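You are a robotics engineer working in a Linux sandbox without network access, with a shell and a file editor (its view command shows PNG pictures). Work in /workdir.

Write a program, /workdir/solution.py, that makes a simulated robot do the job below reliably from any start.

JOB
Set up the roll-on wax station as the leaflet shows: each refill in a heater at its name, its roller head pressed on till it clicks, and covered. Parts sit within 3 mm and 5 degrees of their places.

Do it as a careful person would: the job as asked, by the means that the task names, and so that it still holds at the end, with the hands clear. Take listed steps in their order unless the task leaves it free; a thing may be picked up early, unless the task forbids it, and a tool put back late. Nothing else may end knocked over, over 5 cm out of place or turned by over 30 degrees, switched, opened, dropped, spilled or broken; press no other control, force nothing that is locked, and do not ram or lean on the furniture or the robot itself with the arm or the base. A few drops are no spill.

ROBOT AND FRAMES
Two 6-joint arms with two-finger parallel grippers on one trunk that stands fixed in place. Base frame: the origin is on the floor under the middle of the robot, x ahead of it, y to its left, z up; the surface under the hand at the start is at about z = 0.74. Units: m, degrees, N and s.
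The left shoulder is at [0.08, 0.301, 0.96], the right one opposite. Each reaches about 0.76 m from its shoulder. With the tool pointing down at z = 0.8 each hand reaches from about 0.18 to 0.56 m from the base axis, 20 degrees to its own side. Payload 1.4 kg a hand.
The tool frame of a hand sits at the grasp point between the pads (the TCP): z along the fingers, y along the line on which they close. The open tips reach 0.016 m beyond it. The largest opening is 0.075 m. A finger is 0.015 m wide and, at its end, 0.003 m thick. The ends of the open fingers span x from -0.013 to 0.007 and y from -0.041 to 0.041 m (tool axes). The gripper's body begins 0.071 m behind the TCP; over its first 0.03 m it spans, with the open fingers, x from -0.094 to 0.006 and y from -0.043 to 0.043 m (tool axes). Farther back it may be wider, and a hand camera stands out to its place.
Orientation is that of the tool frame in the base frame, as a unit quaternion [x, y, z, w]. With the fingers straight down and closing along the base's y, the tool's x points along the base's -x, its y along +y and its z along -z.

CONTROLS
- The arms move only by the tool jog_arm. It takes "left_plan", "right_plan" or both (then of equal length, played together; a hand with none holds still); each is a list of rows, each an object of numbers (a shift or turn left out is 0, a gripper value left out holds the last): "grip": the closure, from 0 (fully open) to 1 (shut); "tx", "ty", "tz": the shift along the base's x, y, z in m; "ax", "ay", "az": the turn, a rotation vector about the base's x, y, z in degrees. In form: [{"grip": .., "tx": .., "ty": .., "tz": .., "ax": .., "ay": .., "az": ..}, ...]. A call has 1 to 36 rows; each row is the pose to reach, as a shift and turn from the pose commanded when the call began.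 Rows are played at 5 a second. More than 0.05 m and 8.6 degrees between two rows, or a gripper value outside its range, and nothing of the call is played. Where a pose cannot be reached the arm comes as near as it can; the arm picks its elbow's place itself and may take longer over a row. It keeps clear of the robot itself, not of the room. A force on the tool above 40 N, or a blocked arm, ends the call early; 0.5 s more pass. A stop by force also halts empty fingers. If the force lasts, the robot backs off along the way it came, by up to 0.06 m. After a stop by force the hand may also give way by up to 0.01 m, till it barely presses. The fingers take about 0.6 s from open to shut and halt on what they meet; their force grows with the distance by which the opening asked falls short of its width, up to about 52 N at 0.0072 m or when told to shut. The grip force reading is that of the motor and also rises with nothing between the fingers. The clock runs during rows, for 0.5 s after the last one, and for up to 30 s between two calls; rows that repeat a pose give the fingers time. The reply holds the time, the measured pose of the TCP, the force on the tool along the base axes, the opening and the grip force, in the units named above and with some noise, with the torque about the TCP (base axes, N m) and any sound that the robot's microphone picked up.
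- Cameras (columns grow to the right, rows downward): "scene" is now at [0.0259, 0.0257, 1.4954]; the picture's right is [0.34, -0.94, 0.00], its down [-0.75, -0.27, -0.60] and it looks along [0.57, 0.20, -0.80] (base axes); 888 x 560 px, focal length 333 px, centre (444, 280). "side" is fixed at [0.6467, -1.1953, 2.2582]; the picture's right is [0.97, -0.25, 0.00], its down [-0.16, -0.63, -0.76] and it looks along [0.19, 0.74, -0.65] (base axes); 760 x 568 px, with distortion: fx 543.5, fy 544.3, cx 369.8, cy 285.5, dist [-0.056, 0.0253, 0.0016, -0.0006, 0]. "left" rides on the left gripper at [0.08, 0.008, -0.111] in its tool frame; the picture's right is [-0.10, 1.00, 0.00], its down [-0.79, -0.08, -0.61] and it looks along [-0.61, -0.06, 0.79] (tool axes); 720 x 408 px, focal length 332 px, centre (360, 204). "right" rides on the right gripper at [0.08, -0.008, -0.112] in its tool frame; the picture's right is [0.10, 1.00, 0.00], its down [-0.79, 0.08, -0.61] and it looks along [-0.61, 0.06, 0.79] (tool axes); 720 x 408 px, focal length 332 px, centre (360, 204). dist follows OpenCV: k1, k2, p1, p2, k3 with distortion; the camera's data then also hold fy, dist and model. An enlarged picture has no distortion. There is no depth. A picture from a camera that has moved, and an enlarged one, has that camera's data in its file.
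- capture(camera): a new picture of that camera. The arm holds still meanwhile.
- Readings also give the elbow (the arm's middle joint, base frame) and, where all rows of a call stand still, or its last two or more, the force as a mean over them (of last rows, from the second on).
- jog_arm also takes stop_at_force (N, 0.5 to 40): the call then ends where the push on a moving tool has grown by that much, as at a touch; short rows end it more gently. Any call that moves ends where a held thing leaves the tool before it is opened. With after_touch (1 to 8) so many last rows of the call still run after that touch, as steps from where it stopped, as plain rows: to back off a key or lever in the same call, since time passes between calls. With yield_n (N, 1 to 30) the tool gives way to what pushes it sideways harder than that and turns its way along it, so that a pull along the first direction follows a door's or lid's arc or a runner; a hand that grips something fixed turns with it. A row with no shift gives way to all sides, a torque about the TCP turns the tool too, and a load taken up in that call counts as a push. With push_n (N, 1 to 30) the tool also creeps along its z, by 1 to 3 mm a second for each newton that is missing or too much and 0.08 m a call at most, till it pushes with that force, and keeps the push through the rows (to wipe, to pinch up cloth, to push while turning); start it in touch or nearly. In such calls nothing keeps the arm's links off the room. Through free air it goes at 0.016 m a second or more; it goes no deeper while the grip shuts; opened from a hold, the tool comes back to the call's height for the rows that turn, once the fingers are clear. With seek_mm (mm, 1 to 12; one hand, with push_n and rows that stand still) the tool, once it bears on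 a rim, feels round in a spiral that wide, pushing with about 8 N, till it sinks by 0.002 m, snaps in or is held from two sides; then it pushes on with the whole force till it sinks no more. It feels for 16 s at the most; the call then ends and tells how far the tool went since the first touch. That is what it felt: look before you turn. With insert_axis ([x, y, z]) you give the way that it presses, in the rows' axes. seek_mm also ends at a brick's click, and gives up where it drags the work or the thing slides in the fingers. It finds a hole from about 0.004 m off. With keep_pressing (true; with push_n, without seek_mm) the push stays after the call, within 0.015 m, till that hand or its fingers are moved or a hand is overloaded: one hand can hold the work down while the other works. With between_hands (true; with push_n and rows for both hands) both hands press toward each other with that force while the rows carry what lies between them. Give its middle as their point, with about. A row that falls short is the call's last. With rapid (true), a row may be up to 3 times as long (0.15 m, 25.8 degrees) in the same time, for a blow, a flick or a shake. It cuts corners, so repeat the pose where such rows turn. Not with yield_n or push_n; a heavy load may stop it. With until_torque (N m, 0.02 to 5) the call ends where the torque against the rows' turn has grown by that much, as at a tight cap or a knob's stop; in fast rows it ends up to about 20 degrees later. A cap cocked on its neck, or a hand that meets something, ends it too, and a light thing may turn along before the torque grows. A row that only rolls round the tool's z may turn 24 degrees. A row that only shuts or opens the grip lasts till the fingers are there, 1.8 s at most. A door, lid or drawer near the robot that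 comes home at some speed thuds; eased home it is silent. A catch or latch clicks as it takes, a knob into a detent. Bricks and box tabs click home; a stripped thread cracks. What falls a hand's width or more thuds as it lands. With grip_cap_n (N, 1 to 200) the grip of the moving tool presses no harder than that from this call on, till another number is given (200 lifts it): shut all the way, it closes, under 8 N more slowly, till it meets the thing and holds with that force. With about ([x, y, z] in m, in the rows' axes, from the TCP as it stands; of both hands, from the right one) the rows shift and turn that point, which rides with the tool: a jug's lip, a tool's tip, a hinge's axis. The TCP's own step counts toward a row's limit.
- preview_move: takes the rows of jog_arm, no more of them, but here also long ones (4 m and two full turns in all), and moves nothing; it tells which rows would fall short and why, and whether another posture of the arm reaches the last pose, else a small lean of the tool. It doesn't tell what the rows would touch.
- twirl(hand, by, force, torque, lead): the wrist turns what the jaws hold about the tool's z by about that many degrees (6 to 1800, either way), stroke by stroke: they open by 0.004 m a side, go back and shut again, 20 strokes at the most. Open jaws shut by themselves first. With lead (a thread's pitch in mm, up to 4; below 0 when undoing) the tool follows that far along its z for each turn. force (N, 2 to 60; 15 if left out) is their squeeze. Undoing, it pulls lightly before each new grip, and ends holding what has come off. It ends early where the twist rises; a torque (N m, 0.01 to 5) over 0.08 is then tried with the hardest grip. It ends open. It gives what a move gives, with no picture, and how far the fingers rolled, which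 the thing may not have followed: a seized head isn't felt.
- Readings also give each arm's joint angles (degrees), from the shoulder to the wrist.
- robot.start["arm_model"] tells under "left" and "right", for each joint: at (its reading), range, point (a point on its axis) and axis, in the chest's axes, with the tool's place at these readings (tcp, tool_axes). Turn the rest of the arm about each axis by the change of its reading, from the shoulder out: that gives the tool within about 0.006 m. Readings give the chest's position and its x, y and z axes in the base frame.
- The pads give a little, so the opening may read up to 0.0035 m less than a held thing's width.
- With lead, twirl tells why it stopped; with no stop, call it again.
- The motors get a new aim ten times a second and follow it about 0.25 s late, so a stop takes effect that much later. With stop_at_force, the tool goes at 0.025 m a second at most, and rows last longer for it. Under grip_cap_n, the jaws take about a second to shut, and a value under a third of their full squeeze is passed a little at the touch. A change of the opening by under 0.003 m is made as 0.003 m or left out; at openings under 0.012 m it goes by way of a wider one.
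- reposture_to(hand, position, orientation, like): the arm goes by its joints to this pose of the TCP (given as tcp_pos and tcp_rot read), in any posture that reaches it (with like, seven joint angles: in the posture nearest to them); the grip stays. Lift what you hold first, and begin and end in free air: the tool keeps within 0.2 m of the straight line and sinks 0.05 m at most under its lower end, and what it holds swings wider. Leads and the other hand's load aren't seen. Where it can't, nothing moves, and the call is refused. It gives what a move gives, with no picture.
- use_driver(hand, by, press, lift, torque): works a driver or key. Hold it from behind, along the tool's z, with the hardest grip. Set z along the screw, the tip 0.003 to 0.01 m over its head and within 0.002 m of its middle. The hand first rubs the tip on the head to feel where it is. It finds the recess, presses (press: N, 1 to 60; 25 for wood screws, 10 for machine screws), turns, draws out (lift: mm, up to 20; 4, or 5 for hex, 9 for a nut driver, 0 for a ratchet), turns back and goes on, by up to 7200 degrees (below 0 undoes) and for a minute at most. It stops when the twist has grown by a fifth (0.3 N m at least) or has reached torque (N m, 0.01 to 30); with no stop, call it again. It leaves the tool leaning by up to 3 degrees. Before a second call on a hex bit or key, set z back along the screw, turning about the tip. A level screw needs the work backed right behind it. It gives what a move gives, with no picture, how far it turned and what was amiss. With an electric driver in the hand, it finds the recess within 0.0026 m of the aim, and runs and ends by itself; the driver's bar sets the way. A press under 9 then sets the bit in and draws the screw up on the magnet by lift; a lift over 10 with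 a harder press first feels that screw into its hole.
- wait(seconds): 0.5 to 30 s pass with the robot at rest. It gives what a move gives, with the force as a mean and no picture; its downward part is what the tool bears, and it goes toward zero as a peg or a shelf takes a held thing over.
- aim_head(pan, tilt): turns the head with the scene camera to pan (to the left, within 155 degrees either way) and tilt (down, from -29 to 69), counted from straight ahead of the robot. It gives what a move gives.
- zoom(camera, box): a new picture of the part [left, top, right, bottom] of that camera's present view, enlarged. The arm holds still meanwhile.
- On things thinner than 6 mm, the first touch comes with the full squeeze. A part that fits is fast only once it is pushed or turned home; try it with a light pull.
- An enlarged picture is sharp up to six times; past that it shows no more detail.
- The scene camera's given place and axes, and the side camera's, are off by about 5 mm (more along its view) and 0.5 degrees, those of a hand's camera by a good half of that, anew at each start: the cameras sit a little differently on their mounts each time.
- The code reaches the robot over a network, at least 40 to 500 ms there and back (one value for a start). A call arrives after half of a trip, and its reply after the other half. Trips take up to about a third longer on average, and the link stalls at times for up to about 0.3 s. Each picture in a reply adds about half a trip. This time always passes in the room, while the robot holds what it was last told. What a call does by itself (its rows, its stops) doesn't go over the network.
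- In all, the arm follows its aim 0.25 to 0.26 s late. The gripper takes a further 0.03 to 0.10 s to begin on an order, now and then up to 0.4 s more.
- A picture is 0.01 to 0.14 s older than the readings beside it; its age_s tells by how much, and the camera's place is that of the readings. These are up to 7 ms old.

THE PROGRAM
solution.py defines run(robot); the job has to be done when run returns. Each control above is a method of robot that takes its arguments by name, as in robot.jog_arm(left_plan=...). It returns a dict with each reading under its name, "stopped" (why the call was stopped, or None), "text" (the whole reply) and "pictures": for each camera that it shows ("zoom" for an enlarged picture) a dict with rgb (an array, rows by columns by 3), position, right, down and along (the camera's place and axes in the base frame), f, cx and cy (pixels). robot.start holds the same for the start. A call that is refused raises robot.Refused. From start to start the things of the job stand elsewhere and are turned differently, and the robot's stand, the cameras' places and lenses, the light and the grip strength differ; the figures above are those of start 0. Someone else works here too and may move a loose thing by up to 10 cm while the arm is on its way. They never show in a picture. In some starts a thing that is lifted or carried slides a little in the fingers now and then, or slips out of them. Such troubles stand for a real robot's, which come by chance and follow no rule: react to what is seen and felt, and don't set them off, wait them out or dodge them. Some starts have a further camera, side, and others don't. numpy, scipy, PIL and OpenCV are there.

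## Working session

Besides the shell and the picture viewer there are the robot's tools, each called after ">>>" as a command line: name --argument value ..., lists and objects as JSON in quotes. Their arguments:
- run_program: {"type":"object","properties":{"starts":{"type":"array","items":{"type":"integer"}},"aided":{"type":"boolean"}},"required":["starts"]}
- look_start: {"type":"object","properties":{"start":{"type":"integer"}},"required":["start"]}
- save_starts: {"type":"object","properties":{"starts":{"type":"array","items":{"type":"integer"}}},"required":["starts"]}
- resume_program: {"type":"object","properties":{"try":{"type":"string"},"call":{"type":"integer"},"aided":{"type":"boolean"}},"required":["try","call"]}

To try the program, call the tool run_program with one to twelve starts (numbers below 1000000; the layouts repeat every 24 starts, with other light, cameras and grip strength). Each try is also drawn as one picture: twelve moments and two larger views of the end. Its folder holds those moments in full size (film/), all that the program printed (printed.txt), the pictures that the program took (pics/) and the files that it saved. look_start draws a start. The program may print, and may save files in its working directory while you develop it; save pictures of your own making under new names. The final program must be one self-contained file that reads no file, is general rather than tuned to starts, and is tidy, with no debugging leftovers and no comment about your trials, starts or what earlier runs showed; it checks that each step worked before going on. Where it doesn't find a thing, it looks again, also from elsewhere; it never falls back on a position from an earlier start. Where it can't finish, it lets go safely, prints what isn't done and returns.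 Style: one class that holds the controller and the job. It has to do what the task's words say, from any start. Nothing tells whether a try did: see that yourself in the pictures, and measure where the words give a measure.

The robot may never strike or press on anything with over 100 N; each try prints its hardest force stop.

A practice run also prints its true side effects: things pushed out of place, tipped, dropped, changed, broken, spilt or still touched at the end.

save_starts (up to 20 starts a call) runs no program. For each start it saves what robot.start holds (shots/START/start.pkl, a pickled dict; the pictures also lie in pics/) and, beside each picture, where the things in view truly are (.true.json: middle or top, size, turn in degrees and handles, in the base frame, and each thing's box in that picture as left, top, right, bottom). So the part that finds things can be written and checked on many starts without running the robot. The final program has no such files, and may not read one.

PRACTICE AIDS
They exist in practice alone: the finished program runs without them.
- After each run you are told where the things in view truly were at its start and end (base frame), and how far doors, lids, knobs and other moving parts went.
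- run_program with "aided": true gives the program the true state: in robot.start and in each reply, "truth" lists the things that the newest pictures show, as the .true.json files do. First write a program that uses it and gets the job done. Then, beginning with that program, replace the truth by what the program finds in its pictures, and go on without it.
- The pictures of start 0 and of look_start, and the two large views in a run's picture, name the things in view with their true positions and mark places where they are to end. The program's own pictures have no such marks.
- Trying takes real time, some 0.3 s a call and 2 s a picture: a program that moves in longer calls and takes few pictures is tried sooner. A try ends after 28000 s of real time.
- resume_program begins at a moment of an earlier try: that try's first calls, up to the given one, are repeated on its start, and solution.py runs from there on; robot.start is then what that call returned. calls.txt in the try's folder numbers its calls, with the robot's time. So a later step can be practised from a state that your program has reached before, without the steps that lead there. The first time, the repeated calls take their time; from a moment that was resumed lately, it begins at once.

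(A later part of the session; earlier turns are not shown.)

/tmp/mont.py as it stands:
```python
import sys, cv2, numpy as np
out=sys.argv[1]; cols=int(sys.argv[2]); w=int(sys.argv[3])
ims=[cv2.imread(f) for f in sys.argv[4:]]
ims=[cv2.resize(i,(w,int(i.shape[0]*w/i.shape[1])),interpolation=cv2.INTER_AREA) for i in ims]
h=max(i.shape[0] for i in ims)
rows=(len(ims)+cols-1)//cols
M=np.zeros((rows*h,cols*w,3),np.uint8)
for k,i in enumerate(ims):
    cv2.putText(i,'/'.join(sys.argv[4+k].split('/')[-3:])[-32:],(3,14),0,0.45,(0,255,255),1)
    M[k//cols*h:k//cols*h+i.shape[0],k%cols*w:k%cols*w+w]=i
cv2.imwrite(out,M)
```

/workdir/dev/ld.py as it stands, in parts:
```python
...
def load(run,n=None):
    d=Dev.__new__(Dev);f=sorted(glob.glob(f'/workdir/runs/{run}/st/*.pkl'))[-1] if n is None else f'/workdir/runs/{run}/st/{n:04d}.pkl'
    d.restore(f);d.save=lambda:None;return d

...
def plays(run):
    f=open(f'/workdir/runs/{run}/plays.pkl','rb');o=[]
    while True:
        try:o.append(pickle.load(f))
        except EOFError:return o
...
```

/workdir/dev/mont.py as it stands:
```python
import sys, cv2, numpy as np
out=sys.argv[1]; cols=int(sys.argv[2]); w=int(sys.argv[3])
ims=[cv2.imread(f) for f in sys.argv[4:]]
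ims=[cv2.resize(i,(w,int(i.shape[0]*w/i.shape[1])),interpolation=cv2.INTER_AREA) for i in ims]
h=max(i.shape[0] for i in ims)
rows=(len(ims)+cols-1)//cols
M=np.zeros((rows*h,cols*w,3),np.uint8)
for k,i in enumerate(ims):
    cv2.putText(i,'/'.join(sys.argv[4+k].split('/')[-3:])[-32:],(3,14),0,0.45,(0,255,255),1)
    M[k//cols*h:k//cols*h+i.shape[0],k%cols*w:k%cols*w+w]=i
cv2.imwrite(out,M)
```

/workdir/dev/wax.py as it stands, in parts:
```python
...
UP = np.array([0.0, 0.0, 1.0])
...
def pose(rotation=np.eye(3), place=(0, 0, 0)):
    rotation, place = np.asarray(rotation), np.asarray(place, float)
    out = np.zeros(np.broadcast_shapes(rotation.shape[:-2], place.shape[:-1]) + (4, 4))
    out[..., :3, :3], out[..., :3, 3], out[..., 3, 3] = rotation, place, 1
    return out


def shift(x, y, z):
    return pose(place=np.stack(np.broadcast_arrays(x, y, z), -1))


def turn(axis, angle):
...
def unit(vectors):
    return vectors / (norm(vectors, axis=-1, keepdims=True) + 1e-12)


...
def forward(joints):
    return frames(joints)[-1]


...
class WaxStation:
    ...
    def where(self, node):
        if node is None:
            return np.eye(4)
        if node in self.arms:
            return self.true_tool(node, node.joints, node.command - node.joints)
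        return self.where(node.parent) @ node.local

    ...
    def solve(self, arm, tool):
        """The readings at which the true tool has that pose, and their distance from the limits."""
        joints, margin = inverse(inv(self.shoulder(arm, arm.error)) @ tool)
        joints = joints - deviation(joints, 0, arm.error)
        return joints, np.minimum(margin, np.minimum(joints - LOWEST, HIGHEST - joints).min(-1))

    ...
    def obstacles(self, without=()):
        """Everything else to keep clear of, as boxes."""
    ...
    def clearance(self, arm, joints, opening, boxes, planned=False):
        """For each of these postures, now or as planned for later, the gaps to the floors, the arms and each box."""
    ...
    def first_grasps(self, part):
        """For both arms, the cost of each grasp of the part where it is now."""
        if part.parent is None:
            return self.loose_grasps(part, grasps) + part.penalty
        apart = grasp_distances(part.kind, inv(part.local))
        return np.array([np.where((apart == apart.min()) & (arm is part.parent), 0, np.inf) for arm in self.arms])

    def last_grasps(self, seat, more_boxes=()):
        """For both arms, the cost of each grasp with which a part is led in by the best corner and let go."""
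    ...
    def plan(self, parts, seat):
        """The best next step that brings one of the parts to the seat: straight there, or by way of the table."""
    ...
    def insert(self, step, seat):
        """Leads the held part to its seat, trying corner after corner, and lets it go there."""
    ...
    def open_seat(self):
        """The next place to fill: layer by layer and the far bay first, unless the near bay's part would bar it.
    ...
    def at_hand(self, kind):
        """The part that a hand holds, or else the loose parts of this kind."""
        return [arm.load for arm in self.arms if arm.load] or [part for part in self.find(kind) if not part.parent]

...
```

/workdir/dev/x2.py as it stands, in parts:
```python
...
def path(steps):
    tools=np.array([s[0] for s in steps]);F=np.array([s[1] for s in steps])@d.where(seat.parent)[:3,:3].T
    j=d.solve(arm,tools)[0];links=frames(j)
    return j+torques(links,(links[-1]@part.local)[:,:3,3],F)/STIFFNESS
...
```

View /tmp/m.png

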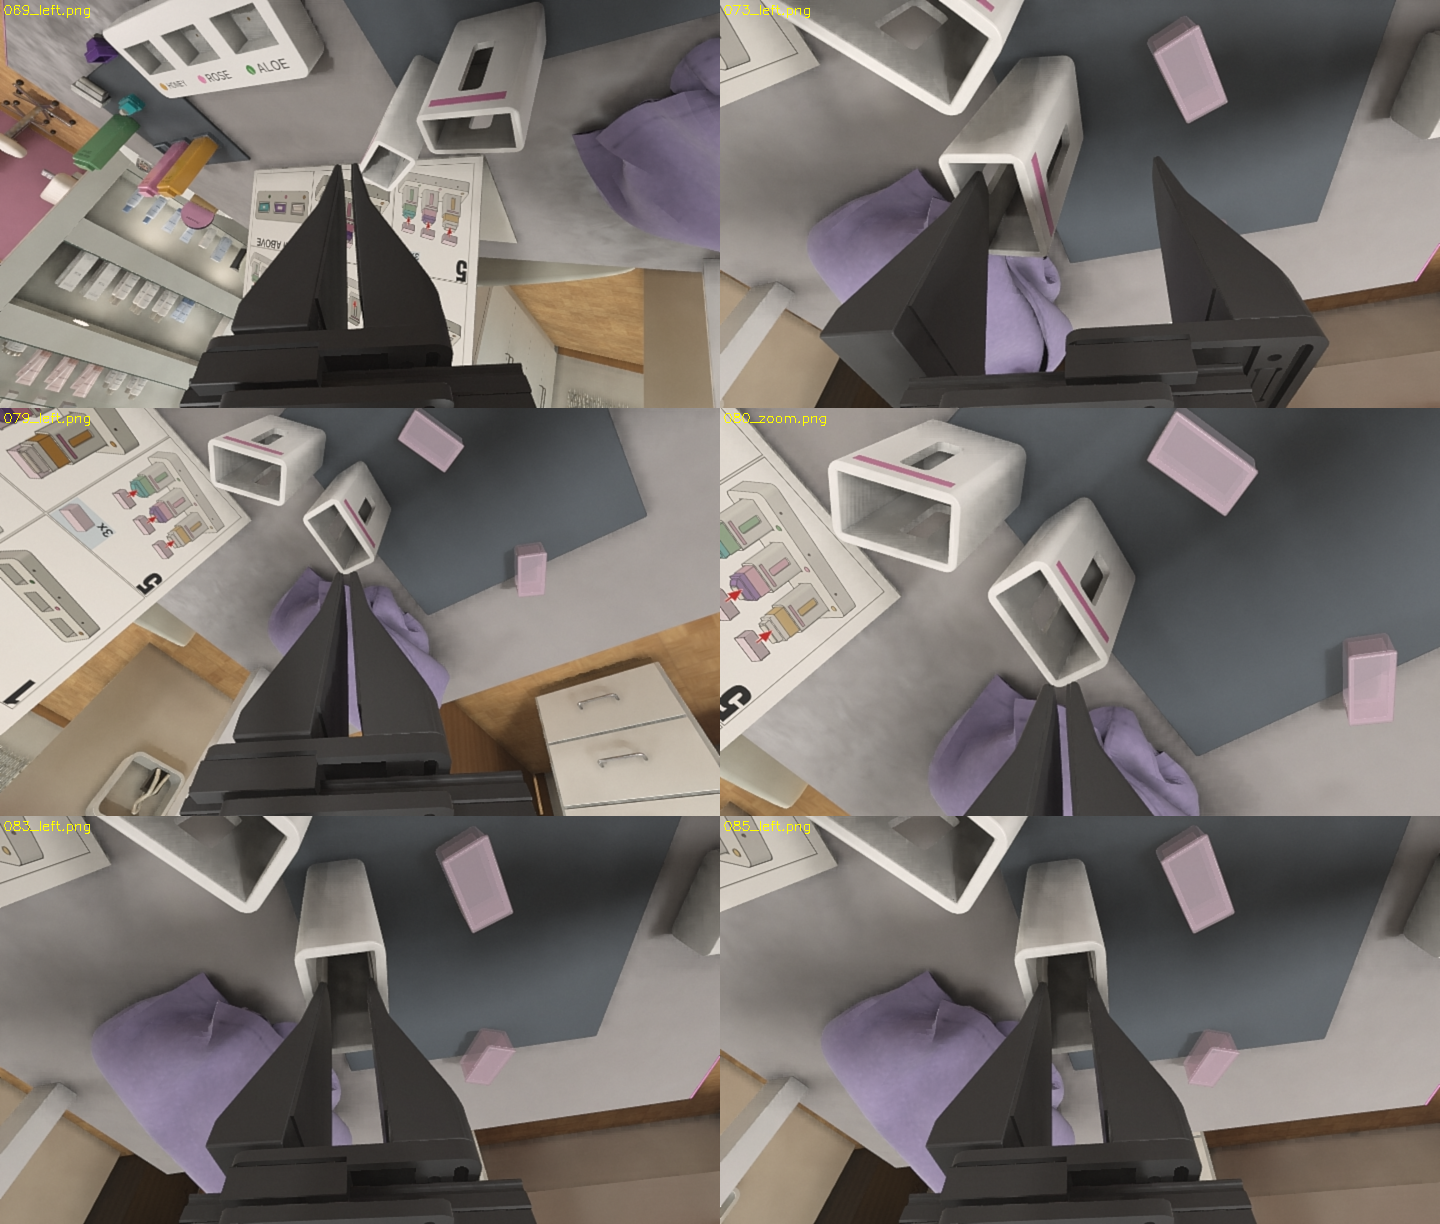

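```bash
cd /workdir && cat dev/ld.py; python3 dev/mont.py /tmp/m.png 2 720 runs/051_start21/ov/0045.jpg runs/051_start21/ov/0050.jpg runs/051_start45/ov/0046.jpg runs/051_start69/ov/0070.jpg; cat > /tmp/a.py <<'E'
import pickle,numpy as np,sys
sys.path.insert(0,'/workdir/dev')
from wax import *
np.set_printoptions(precision=1,suppress=True,linewidth=200)
for r,n in (('051_start21',50),('051_start45',46),('051_start69',70)):
    f=open(f'/workdir/runs/{r}/plays.pkl','rb')
    while True:
        try:p=pickle.load(f)
        except EOFError:break
        if n-2<=p['n']<=n+3:
            print(r,p['n'],p['who'][-3:],len(p['path']),np.degrees(p['path'][-1]),np.degrees(p['q']),forward(p['path'][-1])[:3,3]*1000,forward(p['q'])[:3,3]*1000,p['F'],p['stopped'])
            if p['n']==n-1: print(forward(p['path'])[:,:3,3].T*1000)
E
python3 /tmp/a.py
```

```text
import sys,pickle,time,glob,json;sys.path.insert(0,'/workdir/dev')
exec(open('/workdir/solution.py').read())
from show import mont
def load(run,n=None):
    d=Dev.__new__(Dev);f=sorted(glob.glob(f'/workdir/runs/{run}/st/*.pkl'))[-1] if n is None else f'/workdir/runs/{run}/st/{n:04d}.pkl'
    d.restore(f);d.save=lambda:None;return d

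def loadpic(run,n):
    d=Dev.__new__(Dev);d.restore(f'/workdir/runs/{run}/pic/{n:04d}.pkl');e=d.extra;d.save=lambda *a,**k:None
    p=make_picture(e['data']);p.arm=[a for a in d.arms if a.name==e['arm']][0];p.neutral=e['neutral'];p.seen=[];p.thorough=False;p.tried=[];p.fits=[];p.data=e['data'];p.n=n
    d.robot=Record(truth_now=e['truth']);return d,p
def plays(run):
    f=open(f'/workdir/runs/{run}/plays.pkl','rb');o=[]
    while True:
        try:o.append(pickle.load(f))
        except EOFError:return o
kind_of=_kind
def fitlog(run):
    F=[];f=open(f'/workdir/runs/{run}/fits.pkl','rb')
    while True:
        try:F.append(pickle.load(f))
        except EOFError:return F
051_start21 48 ['go_above', 'follow', 'play'] 36 [ -5.5  64.3 -57.3  -8.9   7.1  64.4] [ -5.7  63.7 -57.5  -8.5   7.4  64. ] [ 493.3  -66.3 -100.2] [492.8 -66.9 -94.6] [-11.0, 1.0, -1.5] None
051_start21 49 ['go_above', 'follow', 'play'] 5 [ -2.4  66.5 -59.9  -8.8   3.7  79.5] [ -2.6  66.2 -60.7  -8.    3.9  79.4] [ 511.6  -54.  -106.2] [ 511.8  -55.6 -100. ] [0.7, -0.7, 0.2] None
[[ 493.3  497.9  502.5  507.   511.6]
 [ -66.3  -63.6  -60.7  -57.5  -54. ]
 [-100.2 -101.8 -103.4 -104.8 -106.2]]
051_start21 51 ['recover', 'let_go', 'play'] 3 [ -2.4  66.5 -60.3  -8.5   3.7  79.5] [ -2.7  66.1 -60.6  -8.1   3.9  79.4] [ 512.1  -54.  -104.1] [511.7 -55.7 -99.9] [-0.4, 0.8, -0.2] None
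051_start21 52 ['glide', 'follow', 'play'] 2 [ -3.   68.  -64.3  -5.2   3.7  79.4] [ -3.   66.6 -62.2  -6.5   3.9  79.5] [ 508.9  -59.3 -100. ] [509.5 -58.1 -97.2] [-5.9, 0.0, -0.3] None
051_start21 53 ['lift', 'follow', 'play'] 8 [ -3.   60.6 -62.7  -6.    3.7  79.4] [ -2.8  62.1 -63.7  -6.    3.7  79.3] [516.2 -59.7 -42.9] [518.3 -58.1 -51.6] [-3.5, 0.0, -2.5] None
051_start45 44 ['go_above', 'follow', 'play'] 36 [ -5.5  63.8 -56.2  -9.8   7.   64.6] [ -5.8  63.4 -56.9  -9.    7.6  64.1] [ 494.3  -66.7 -100.5] [493.1 -67.7 -94.9] [-7.3, 0.2, -1.4] None
051_start45 45 ['go_above', 'follow', 'play'] 5 [ -2.5  65.8 -58.5  -9.8   3.6  79.7] [ -2.7  64.8 -58.2  -9.7   3.9  79.4] [ 512.4  -54.7 -106.1] [512.2 -56.3 -99.3] [-0.3, -0.3, 0.5] None
[[ 494.3  498.8  503.3  507.8  512.4]
 [ -66.7  -64.1  -61.2  -58.1  -54.7]
 [-100.5 -102.1 -103.5 -104.8 -106.1]]
051_start45 47 ['recover', 'let_go', 'play'] 3 [ -2.5  65.8 -58.5  -9.8   3.6  79.7] [ -2.7  64.8 -58.2  -9.7   3.9  79.4] [ 512.4  -54.7 -106.1] [512.2 -56.3 -99.3] [0.1, 0.0, 1.0] None
051_start45 48 ['glide', 'follow', 'play'] 2 [ -3.3  66.5 -61.5  -7.1   3.7  79.4] [ -2.9  66.1 -61.5  -7.4   3.9  79.2] [509.5 -61.5 -99.3] [511.5 -57.7 -96.3] [2.0, 0.2, 0.1] None
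051_start45 49 ['lift', 'follow', 'play'] 8 [ -3.2  60.1 -61.5  -7.1   3.7  79.4] [ -3.   60.7 -60.3  -7.5   3.9  79.3] [517.5 -61.6 -44. ] [515.2 -59.  -54.6] [9.5, -0.4, 1.2] None
051_start69 69 ['go_above', 'follow', 'play'] 34 [ -5.   65.5 -58.3  -9.6   9.7  81.5] [ -4.6  65.3 -59.4  -8.7   9.2  80.9] [ 511.5  -59.7 -106.9] [ 511.8  -57.8 -100.5] [0.5, 0.0, 1.2] None
[[ 513.8  510.1  507.7  505.1  502.5  499.8  497.   494.1  491.1  488.2  485.3  482.5  479.9  477.6  475.6  474.1  473.1  472.5  472.6  473.2  474.3  475.9  477.9  480.2  482.9  485.8  488.8  492.
   495.2  498.4  501.7  504.9  508.2  511.5]
 [  48.7   48.3   48.3   48.    47.5   46.6   45.4   43.8   41.8   39.3   36.3   32.9   28.9   24.4   19.4   14.1    8.5    2.6   -3.3   -9.2  -15.   -20.6  -25.9  -30.9  -35.5  -39.7  -43.4  -46.8
   -49.7  -52.3  -54.6  -56.5  -58.2  -59.7]
 [  10.1    6.3    3.2    0.1   -3.    -6.2   -9.5  -12.8  -16.3  -19.8  -23.5  -27.2  -31.   -34.9  -38.8  -42.8  -46.8  -50.8  -54.9  -59.   -63.   -66.9  -70.9  -74.7  -78.4  -82.   -85.5  -88.8
   -92.1  -95.2  -98.2 -101.1 -104.  -106.9]]
051_start69 71 ['recover', 'let_go', 'play'] 3 [ -5.   65.5 -58.9  -9.3   9.7  81.5] [ -4.7  65.8 -59.8  -8.4   9.2  81. ] [ 512.2  -59.7 -104.6] [ 511.   -58.4 -103. ] [-1.5, -0.2, -0.6] None
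051_start69 72 ['glide', 'follow', 'play'] 2 [ -4.3  67.6 -63.3  -5.6   9.5  81. ] [ -4.3  66.7 -62.   -6.4   9.2  81. ] [ 509.   -53.7 -103.3] [ 509.1  -55.  -100.9] [-7.6, 0.1, -1.5] None
051_start69 73 ['lift', 'follow', 'play'] 8 [ -4.3  60.7 -62.5  -5.9   9.5  81. ] [ -4.4  61.5 -61.3  -6.5   9.3  81.1] [516.5 -54.3 -46.8] [514.5 -55.7 -59. ] [1.4, -1.2, -0.8] None
```

View /tmp/m.png

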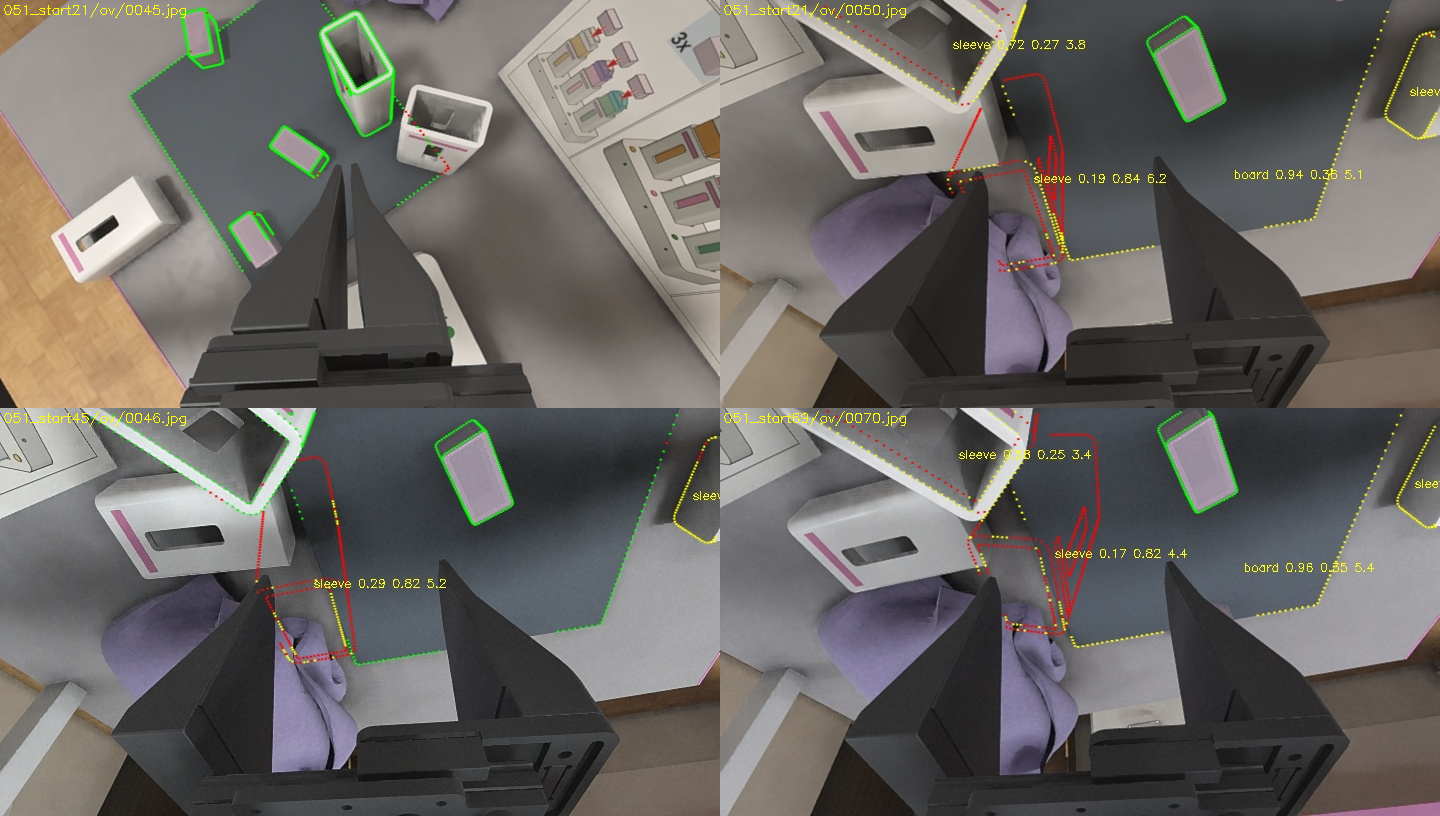

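```bash
cd /workdir && grep -n "GRIPS = " -B6 -A75 src/c_shapes.py | cut -c1-140; cat > /tmp/a.py <<'E'
exec(open('/workdir/dev/ld.py').read())
d=load('051_start21',47);seat=d.open_seat();s=d.plan(d.at_hand(seat.kind),seat)
print(s.grasp[:3,3]*1000,s.width)
tool=d.where(s.part)@s.grasp;back=unit(UP-tool[:3,2])
T=np.array([pose(place=way*far)@tool for far in (0.07,0.05,0.09) for way in (back,UP)])
j,m=d.solve(s.arm,T);print(np.degrees(m),[d.clearance(s.arm,j,o,d.obstacles()).min(1)*1000 for o in (.075,.004)],s.arm.opening)
E
python3 /tmp/a.py
```

```text
170-    "head": Record(support=0.76, shown=0.7, contrast=0.3, merit=40),
171-    "cover": Record(support=0.78, shown=0.7, contrast=0.33, merit=20),
172-}
173-
174-# For each shape of part: the heights in mm where the pads may go, their force in N, and the turns about its x in
175-# degrees after which it can be laid down.
176:GRIPS = {
177-    "sleeve": Record(heights=(84, 50, 16), force=25, rolls=[90]),
178-    "refill": Record(heights=(102, 60), force=25, rolls=[90]),
179-    "head": Record(heights=[9.5], force=30, rolls=[108]),
180-    "cover": Record(heights=[17], force=20, rolls=[90, 180]),
181-}
182-
183-# How the next part is fitted to each thing, in mm, degrees and N.
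184-#   seat, depth: its foot's height on the thing, and how far it slides in
185-#   mouth, sense: the opening, and whether the part goes into it (1) or has it (-1)
186-#   lean, aside, sweep, side: how it leans, how far from the middle it lands, how far and how hard it is then drawn
187-#   stages: the axes along which it is drawn, and how deep it is led meanwhile
188-#   push, drop: how hard it is then pressed, or else from how far above its seat it is let go
189-#   entered, placed: how far above its seat it may be once it has found the opening, and once it has been let go
190-FITS = {
191-    "dock": Record(seat=14, depth=24, mouth=(60.5, 36.5), sense=1, lean=(5, 8), aside=5, sweep=3, side=1.5,
192-                   stages=[((1, 1), 7)], push=0, drop=2, entered=20.5, placed=4),
193-    "sleeve": Record(seat=12, depth=88, mouth=(50.2, 26.2), sense=1, lean=(5, 9), aside=3, sweep=6, side=1.0,
194-                     stages=[((1, 1), 7)], push=0, drop=10, entered=84.5, placed=4),
195-    "refill": Record(seat=111.8, depth=7, mouth=(37, 16), sense=-1, lean=(5, 11), aside=3, sweep=10, side=1.3,
196-                     stages=[((1, 1), 7)], push=8, drop=0, entered=5.5, placed=6),
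197-    "wide head": Record(seat=11.4, depth=12, mouth=(41.5, 17.3), sense=-1, lean=(6, 10), aside=(1.5, 2.5), sweep=12,
198-                        side=2, stages=[((1, 1), 9)], push=5, drop=0, entered=2.5, placed=2.2),
199-    "head": Record(seat=11.4, depth=12, mouth=(41.5, 17.3), sense=-1, lean=(5, 10), aside=3, sweep=(8, 12),
200-                   side=(1, 2), stages=[((0, 1), 7), ((1, 0), 12)], push=5, drop=0, entered=2.5, placed=2.2),
201-}
202-CORNERS = ((1, 1), (-1, -1), (1, -1), (-1, 1))
203-STACKS = (("sleeve", "honey refill", "wide head", "cover"), ("sleeve", "rose refill", "medium head", "cover"),
204-          ("sleeve", "aloe refill", "narrow head", "cover"))
205-TABLE_TOP = box((0.2, -1, 0), (1.2, 1, TABLE))
206-ROOM = [box((-0.3, -0.6, 0.6), (0.19, 0.6, 0.895)), box((0.25, -1, 1.38), (1.2, 1, 1.5))]
207-UNSEEN_PARTS = box((0.24, -0.7, TABLE), (0.8, 0.7, 0.88))
208-UNSEEN_LEAFLET = shift(0.66, 0, TABLE) @ turn(1, radians(-63)) @ shift(0.15, 0, -0.06), np.array([0.15, 0.6, 0.06])
209-
210-
211-def look_up(table, kind):
212-    return table.get(kind) or table[kind.split()[-1]]
213-
214-
215-@lru_cache(16)
216-def grasps(kind):
217-    """Tool poses in the part's frame, their widths, and for each the grasp that is its twin by a half turn."""
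218-    shape, heights = SHAPES[KINDS[kind][0]], np.array(look_up(GRIPS, kind).heights) * MM
219-    quarter, height, tilt = np.reshape(np.meshgrid(np.arange(4), heights, radians(np.arange(-180, 180, 5)),
220-                                                   indexing="ij"), (3, -1))
221-    if shape.lookalikes:
222-        height = np.where(np.cos(tilt) < -0.45, 2 * shape.middle[2] - height, height)
223-    tools = shift(0, 0, height) @ turn(2, quarter * np.pi / 2) @ turn(1, -tilt) @ DOWN @ inv(PADS)
224-    widths = 2 * shape.half[1 - quarter.astype(int) % 2]
225-    return Record(tools=tools, widths=widths, twins=np.roll(np.arange(len(tools)), len(tools) // 2))
226-
227-
228-@lru_cache(16)
229-def pinches(kind):
230-    """Grasps that sit askew on the part by up to 30 degrees, with their widths and skews."""
231-    shape, holds, hand = SHAPES[KINDS[kind][0]], grasps(kind), hand_balls(OPENING)
232-    yaw, lean, back = np.reshape(np.meshgrid(*[radians(np.arange(-24, 25, 8))] * 2, [0, 0.007]), (3, -1, 1))
233-    tools = holds.tools[::3] @ PADS @ turn(2, yaw) @ turn(0, lean) @ inv(PADS) @ shift(0, 0, -back)
234-    skews, widths = np.broadcast_arrays(np.hypot(yaw, lean), holds.widths[::3])
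235-    tips = (tools @ shift(MM, np.array([0.47 * widths, -0.47 * widths]), 0.012))[..., :3, 3]
236-    usable = (np.sort(abs(tips - shape.middle) - shape.half) < [0, -0.003, 0]).all((0, -1)) & (skews < radians(30))
237-    usable[usable] = gaps_to(shape.boxes, apply(tools[usable], hand[:, :3]), hand[:, 3]).min(1) > 0.0035
238-    return Record(tools=tools[usable], widths=(widths + 0.035 * skews).round(2)[usable], skews=skews[usable])
239-
240-
241-def grasp_distances(kind, tool):
242-    """How unlike each of the grasps is to this tool pose in the part's frame; 1 is a clearly different one."""
243-    return norm(offset(grasps(kind).tools, tool) / np.repeat([0.02, radians(15)], 3), axis=1)
244-
245-
246-@lru_cache(64)
247-def entry(below, corner):
248-    """Poses over its seat on the thing below, and the forces, that lead a part in by one corner.
249-
250-    Leaning, it is set into the opening, drawn to that corner, righted and drawn back to the middle.
251-    """
[47 97s] plan sleeve [55. 25. 75.] up 1.0 left FINAL cost 0.3 w35 tilt pick 5 put 5
[ 0.2  0.  59.1] 0.035
[-6.  -5.9  2.8  2.6 -8.  -8. ] [array([23.2, 22.8, 19.7, 19.6, 33. , 32.7]), array([12.4, 12.4, -7.6, -7.5, 30.1, 30. ])] 0.0042
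```

```bash
cd /workdir/runs/050_start21/pics && python3 ../../../dev/mont.py /tmp/m.png 2 720 100_left.png 102_zoom.png 155_left.png 159_left.png 411_left.png 445_left.png; cd /workdir; cat src/i_insert.py src/e_0class.py
```

```text
    def bear(self, arm, tools, forces, point):
        """Leads the tool through these poses; the soft joints turn their head start into the forces at its point."""
        joints = self.solve(arm, tools)[0]
        links = frames(joints)
        give = 1 / STIFFNESS + arm.error[6:12]
        path = joints + give * torques(links, links[-1][..., :3, :] @ np.r_[point, 1], forces)
        return self.follow(arm, path[1:], path[0])

    def insert(self, step, seat):
        """Leads the held part to its seat, trying corner after corner, and lets it go there."""
        arm, part, how = step.arm, step.part, seat.how

        def tools(poses):
            return self.where(seat.parent) @ seat.local @ poses @ step.flip @ inv(part.local)

        def upright(height):
            return tools(shift(0, 0, np.array(height) * MM))

        self.go_above(arm, upright(how.depth + np.array([35, 25, 18])))
        self.watch(arm, seat.parent)
        self.oversee(arm, part)
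        self.foot("hover", part, seat, step)  #D
        ways, tried = [entry(seat.parent.kind, corner) for corner in CORNERS], np.zeros(len(CORNERS))
        heights = []
        for _ in range(3):
            boxes = self.obstacles([seat.parent])
            costs = tried + [self.strain(arm, tools(way.poses), arm.opening, boxes, True).max() for way in ways]
            if np.isinf(costs.min()):
                raise Setback(f"there is no room to lead the {part.kind} in")
            way = ways[costs.argmin()]
            tried[costs.argmin()] += 1.5
            self.glide(arm, [tools(shift(0, 0, 2 * MM) @ way.poses[0])])
            self.watch(arm, seat.parent)
            self.oversee(arm, part)
            self.settle(arm, tools(way.poses[0]), (1.2, 1.2, 5), part.local[:3, 3])
            self.foot(f"ready {costs} {way.poses[0][:2, 2] * 57}", part, seat, step)  #D
            self.bear(arm, tools(way.poses), way.forces @ self.where(seat.parent)[:3, :3].T, part.local[:3, 3])
            if how.push:
                forces = np.interp(np.arange(12), [0, 5, 8, 11], [2, how.push, how.push, 2])
                self.bear(arm, upright([0] * 12), np.outer(-forces, UP), part.local[:3, 3])
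            self.foot("blind", part, seat, step)  #D
            if seat.parent.parent:
                self.covariance += self.tipping(seat.parent)
            self.watch(arm)
            self.oversee(arm, part)
            self.foot("straight", part, seat, step)  #D
            heights.append(self.astray(part, seat)[2])
            if heights[-1] < how.entered:
                break
            self.lift(arm, (how.depth + 16 - heights[-1]) * MM)
            self.straighten()
            self.oversee(arm, part)
        else:
            if part.kind == "cover" and min(heights) > how.depth + 4.5:
                self.turn_over(part)
            raise Setback(f"the {part.kind} does not go in")
        if not how.push:
            self.glide(arm, [upright(how.drop - 2)], step=0.008)
            self.foot("down", part, seat, step)  #D
        self.let_go(arm)

    def turn_over(self, cover):
        """A cover that stays on top of the roller is not open below: takes another of its faces for the open one."""
        self.cover_turns += 1
        self.put(cover, cover.parent, cover.local @ cover.shape.lookalikes[self.cover_turns % 2])
        self.loosen(cover, self.wobble(cover, cover.parent, 1, 1.5))

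    def astray(self, part, seat):
        """How far the part's middle is from where it belongs, in mm along the seat's axes."""
        place = inv(self.where(seat.parent) @ seat.local) @ self.where(part)
        return (apply(place, part.shape.middle[None])[0] - part.shape.middle) / MM

    def upright_pose(self, head):
        """The pose of a head that may be cocked, set upright about the top of its roller."""
        top = shift(0, 0, 0.029)
        return pose((self.where(head.parent) @ head.home)[:3, :3], (self.where(head) @ top)[:3, 3]) @ inv(top)

    def best_pressings(self, head):
        """For both arms, the cost of each way to press on the head, its force and the direction of that."""
        place = self.upright_pose(head)
        tools = place @ pressings()
        directions = unit(np.clip(pressings()[:, :3, 2] * (0.2, 0.2, 0), -0.1, 0.1) - UP) @ place[:3, :3].T
        forces = np.array([strength(self.solve(arm, tools)[0], FINGERTIP, directions) for arm in self.arms])
        costs = [self.strain(arm, tools, ASTRIDE, self.obstacles([head]))
                 + self.strain(arm, shift(0, 0, 0.015) @ tools, ASTRIDE, []) for arm in self.arms]
        costs += 0.5 * np.maximum(FIRM_PUSH - forces, 0) + 2 * np.arccos(-tools[:, 2, 2].clip(-1, 1)) ** 2
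        return costs + 3 * tools[:, 2, 1] ** 2, np.minimum(forces, FIRM_PUSH), directions

    def press(self, head, seat):
        """Presses a head that sits on the neck with the fingertips, ever harder till it clicks or they slide."""
        costs, forces, directions = self.best_pressings(head)
        costs += seat.pressed
        hand, way = np.unravel_index(costs.argmin(), costs.shape)
        if np.isinf(costs.min()):
            raise Setback(f"no hand gets at the {head.kind}")
        arm, pressing = self.arms[hand], pressings()[way]
        self.note("pressing", arm.name, costs.min(), forces[hand, way], np.degrees(np.arccos(-pressing[2, 2])), np.degrees(np.arcsin(pressing[2, 1])))  #D
        seat.pressed = seat.pressed + np.outer([each is arm for each in self.arms],
                                               np.exp(-(offset(pressings(), pressing) ** 2).sum(1) / 0.03))

        def tool(height):
            return shift(0, 0, height * MM) @ self.upright_pose(head) @ pressing

        def push(first, last):
            each = np.linspace(first, last, 4)[[0, 1, 2, 3, 3, 3]]
            self.bear(arm, np.array([tool(-1)] * 6), np.outer(each, directions[way]), FINGERTIP)
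            self.note("   push %.0f" % last, (inv(tool(0)) @ self.where(arm))[:3, 3] / MM, np.degrees(arm.command - arm.joints), arm.opening / MM, self.truth_of(head))  #D

        self.go_above(arm, [tool(far) for far in (35, 25, 15)], opening=ASTRIDE, grip_cap_n=200)
        self.watch(arm, head)
        self.glide(arm, [tool(8)])
        self.watch(arm, head)
        self.settle(arm, tool(6), (1.2, 1.2, 4), FINGERTIP)
        self.note("   ready", (inv(tool(0)) @ self.where(arm))[:3, 3] / MM)  #D
        self.glide(arm, [tool(-1)], step=0.003)
        force = 0
        while force < forces[hand, way] and (force < 12 or not self.clicked):
            last, force = force, min(force + 4, forces[hand, way])
            push(last, force)
            if norm((inv(tool(0)) @ self.where(arm))[:3, 3] * (1, 1, 0.6)) > 0.0095:
                break
        push(force, 0)
        self.lift(arm, 0.04)

class WaxStation:
    """Controller and job."""

    def __init__(self, robot):
        self.robot = robot
        self.covariance = np.zeros((0, 0))
        self.things, self.spare, self.stacks, self.seats = [], [], ([], [], []), {}
        self.searching, self.clicked, self.cover_axis, self.cover_turns = True, False, UP, 0
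        self.arms = [self.new_arm("left", 1), self.new_arm("right", -1)]

    def new_arm(self, name, side):
        start, base = self.robot.start, shift(0.06, 0.3 * side, 0.96)
        tool, data = self.read_tool(name, start), start["pictures"][name]
        joints = inverse(inv(base) @ tool)[0]
        rest = shift(0.24, 0.14 * side, 0.08) @ turn(2, radians(-27 * side)) @ turn(1, radians(-45)) @ DOWN
        arm = Record(key=object(), name=name, side=side, base=base, joints=joints, command=joints.copy(),
                     rest=inverse(rest)[0], error=ARM_ERROR.copy(), slots=self.new_slots(np.diag(ARM_DOUBT ** 2)),
                     opening=start[f"{name}_gripper_width"], load=None, mount=inv(tool) @ camera_pose(data), greys=[],
                     lens=lens_of(data), adrift=False, angles=start[f"{name}_joint angles"])
        arm.camera = self.new_node(arm, arm.mount, spread(np.array([2, 2, 3]), 0.25))
        return arm
```

View /tmp/m.png

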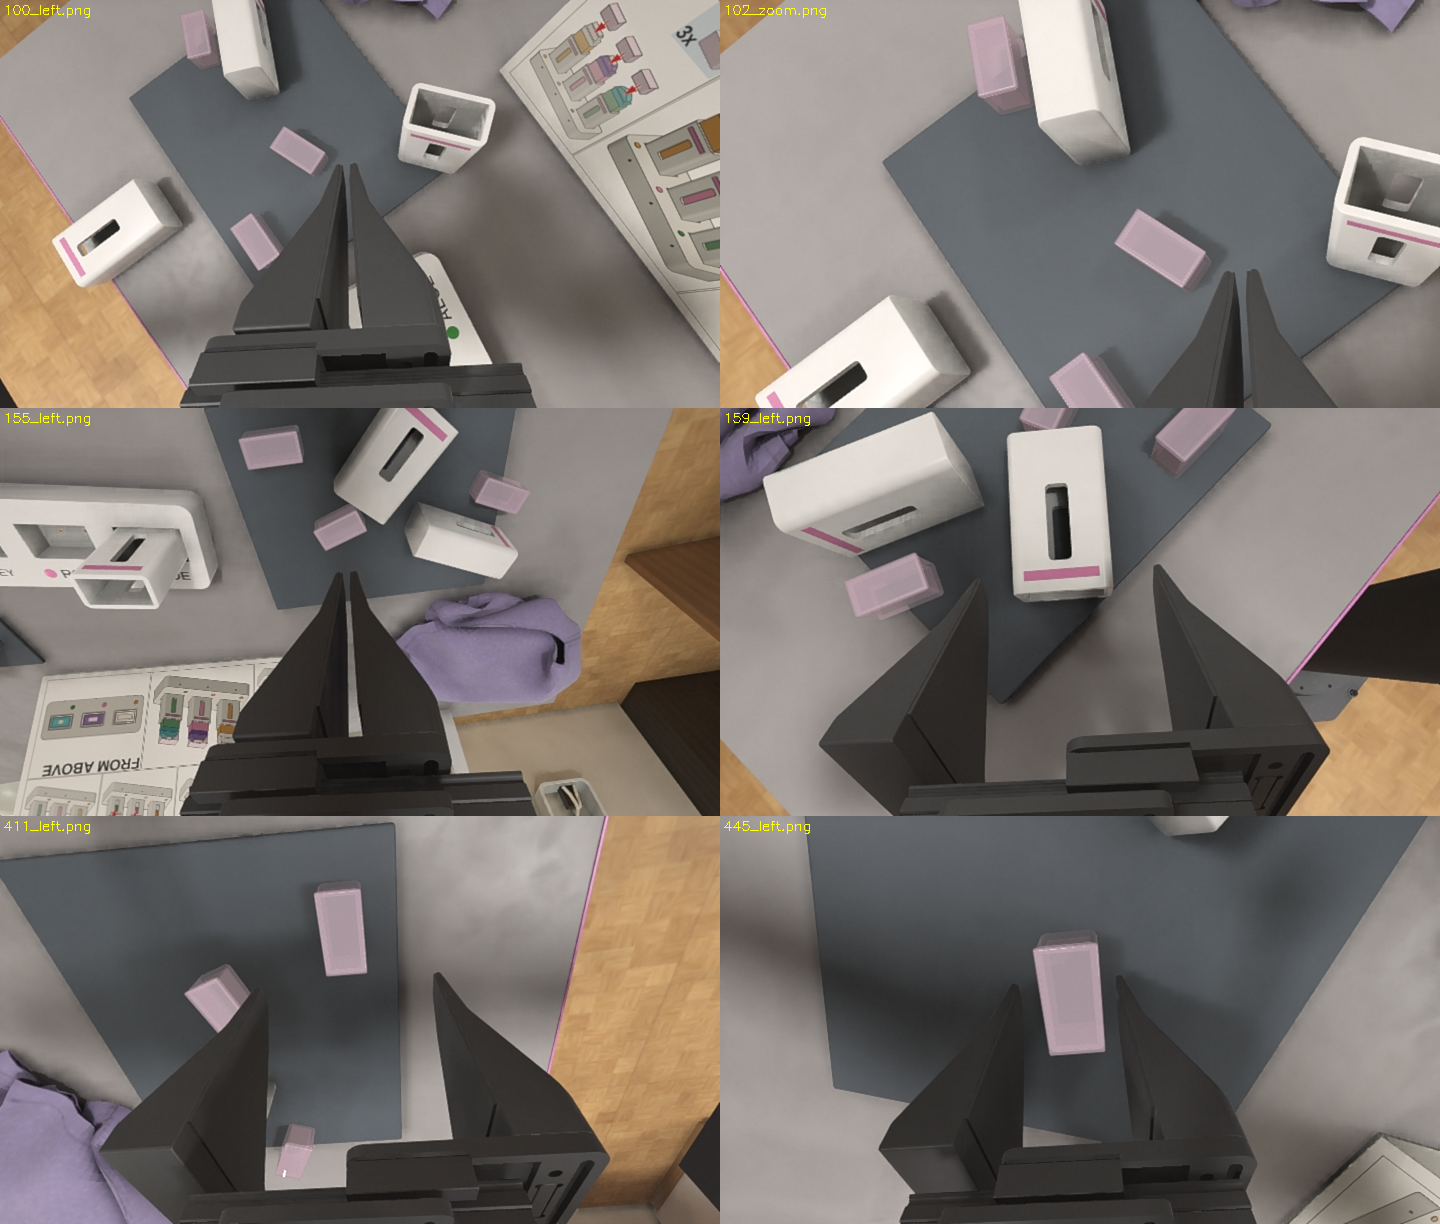

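```bash
cd /workdir && grep "plan " runs/051_start21/log.txt | head -12; cat dev/stuck.py; cat > /tmp/a.py <<'E'
exec(open('/workdir/dev/ld.py').read())
import re
ns=[int(l[1:].split()[0]) for l in open('/workdir/runs/051_start21/log.txt') if 'plan sleeve' in l]
for sgn in (1,-1):
  for x,y in ((.503,.37),(.525,.369)):
    d=load('051_start21',ns[-1]);seat=d.open_seat();p=d.at_hand(seat.kind)[0]
    p.local=shift(x,y,.7775)@turn(2,radians(66))@turn(1,radians(90*sgn))@shift(0,0,-.05)
    print(sgn,seat.bay,[len(s) for s in d.stacks],'first',d.first_grasps(p).min(1),'last',d.last_grasps(seat).min(1))
    try: d.plan([p],seat)
    except Setback as e: print(e)
E
python3 /tmp/a.py
```

```text
[47 97s] plan sleeve [55. 25. 75.] up 1.0 left FINAL cost 0.3 w35 tilt pick 5 put 5
[56 123s] plan sleeve [57. 17. 75.] up 1.0 left FINAL cost 0.5 w35 tilt pick 20 put 20
[83 169s] plan sleeve [33. 30. 76.] up -0.0 left stage [47. 29. 77.] cost 3.3 w59 tilt pick -15 put -15
[102 206s] plan sleeve [46. 30. 77.] up 0.0 left FINAL cost 1.7 w59 tilt pick -44 put 45
[126 254s] plan sleeve [59. 24. 76.] up -0.0 left stage [44. 28. 77.] cost 4.3 w59 tilt pick 30 put 30
[148 296s] plan sleeve [44. 28. 77.] up 0.0 left FINAL cost 2.9 w59 tilt pick -25 put 65
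[176 346s] plan aloe refill [ 44. -42.  75.] up 1.0 right FINAL cost 1.0 w25 tilt pick 35 put 35
[202 395s] plan rose refill [ 54. -33.  75.] up 1.0 right FINAL cost 0.5 w25 tilt pick 20 put 20
[228 441s] plan honey refill [ 54. -25.  75.] up 1.0 right FINAL cost 0.3 w25 tilt pick 15 put 15
[254 485s] plan narrow head [ 43. -32.  75.] up 1.0 right FINAL cost 0.9 w25 tilt pick 25 put 25
[290 556s] plan medium head [ 37. -23.  76.] up -0.6 right stage [ 48. -27.  76.] cost 3.9 w49 tilt pick 11 put -7
[313 597s] plan medium head [ 48. -27.  77.] up -0.4 right stage [ 47. -36.  75.] cost 3.3 w49 tilt pick 47 put -37
exec(open('/workdir/dev/ld.py').read());exec(open('/workdir/dev/patch_old.py').read())
for run,n in [a.split(':') for a in sys.argv[1:]]:
    d=load(run,int(n));patch(d);seat=d.open_seat();part=d.at_hand(seat.kind)[0];H=len(look_up(GRIPS,part.kind).heights)
    part.parent=d.arms[0];t=time.time();places=d.stagings(part)[0];c=d.table_grasps(part,places).min(1);c=np.minimum(c,c[:,grasps(part.kind).twins]).reshape(2,4,H,72)
    print(run,n,part.kind,np.round(np.array(d.free_spots(part))[:,:2]*100).astype(int).tolist(),'%.1fs'%(time.time()-t))
    for a in range(2):
        for q in range(2):
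            print('  ','LR'[a],'narrow' if q==0 else 'wide  ',' '.join(''.join('|' if i==36 and np.isfinite(x) else '.' if np.isfinite(x) else 'X' for i,x in enumerate(c[a,q,h])) for h in range(min(H,2))))
1 0 [0, 1, 1] first [ 0. inf] last [0.5 0.1]
no grasp brings the sleeve to its place
1 0 [0, 1, 1] first [ 0. inf] last [0.5 0.1]
no grasp brings the sleeve to its place
-1 0 [0, 1, 1] first [ 0. inf] last [0.5 0.1]
[148 296s] plan sleeve [52. 42. 78.] up 0.0 left stage [ 46. -24.  75.] cost 3.1 w35 tilt pick -25 put 65
-1 0 [0, 1, 1] first [ 0. inf] last [0.5 0.1]
[148 296s] plan sleeve [55. 41. 78.] up 0.0 left stage [ 46. -24.  75.] cost 3.2 w35 tilt pick -25 put 65
```

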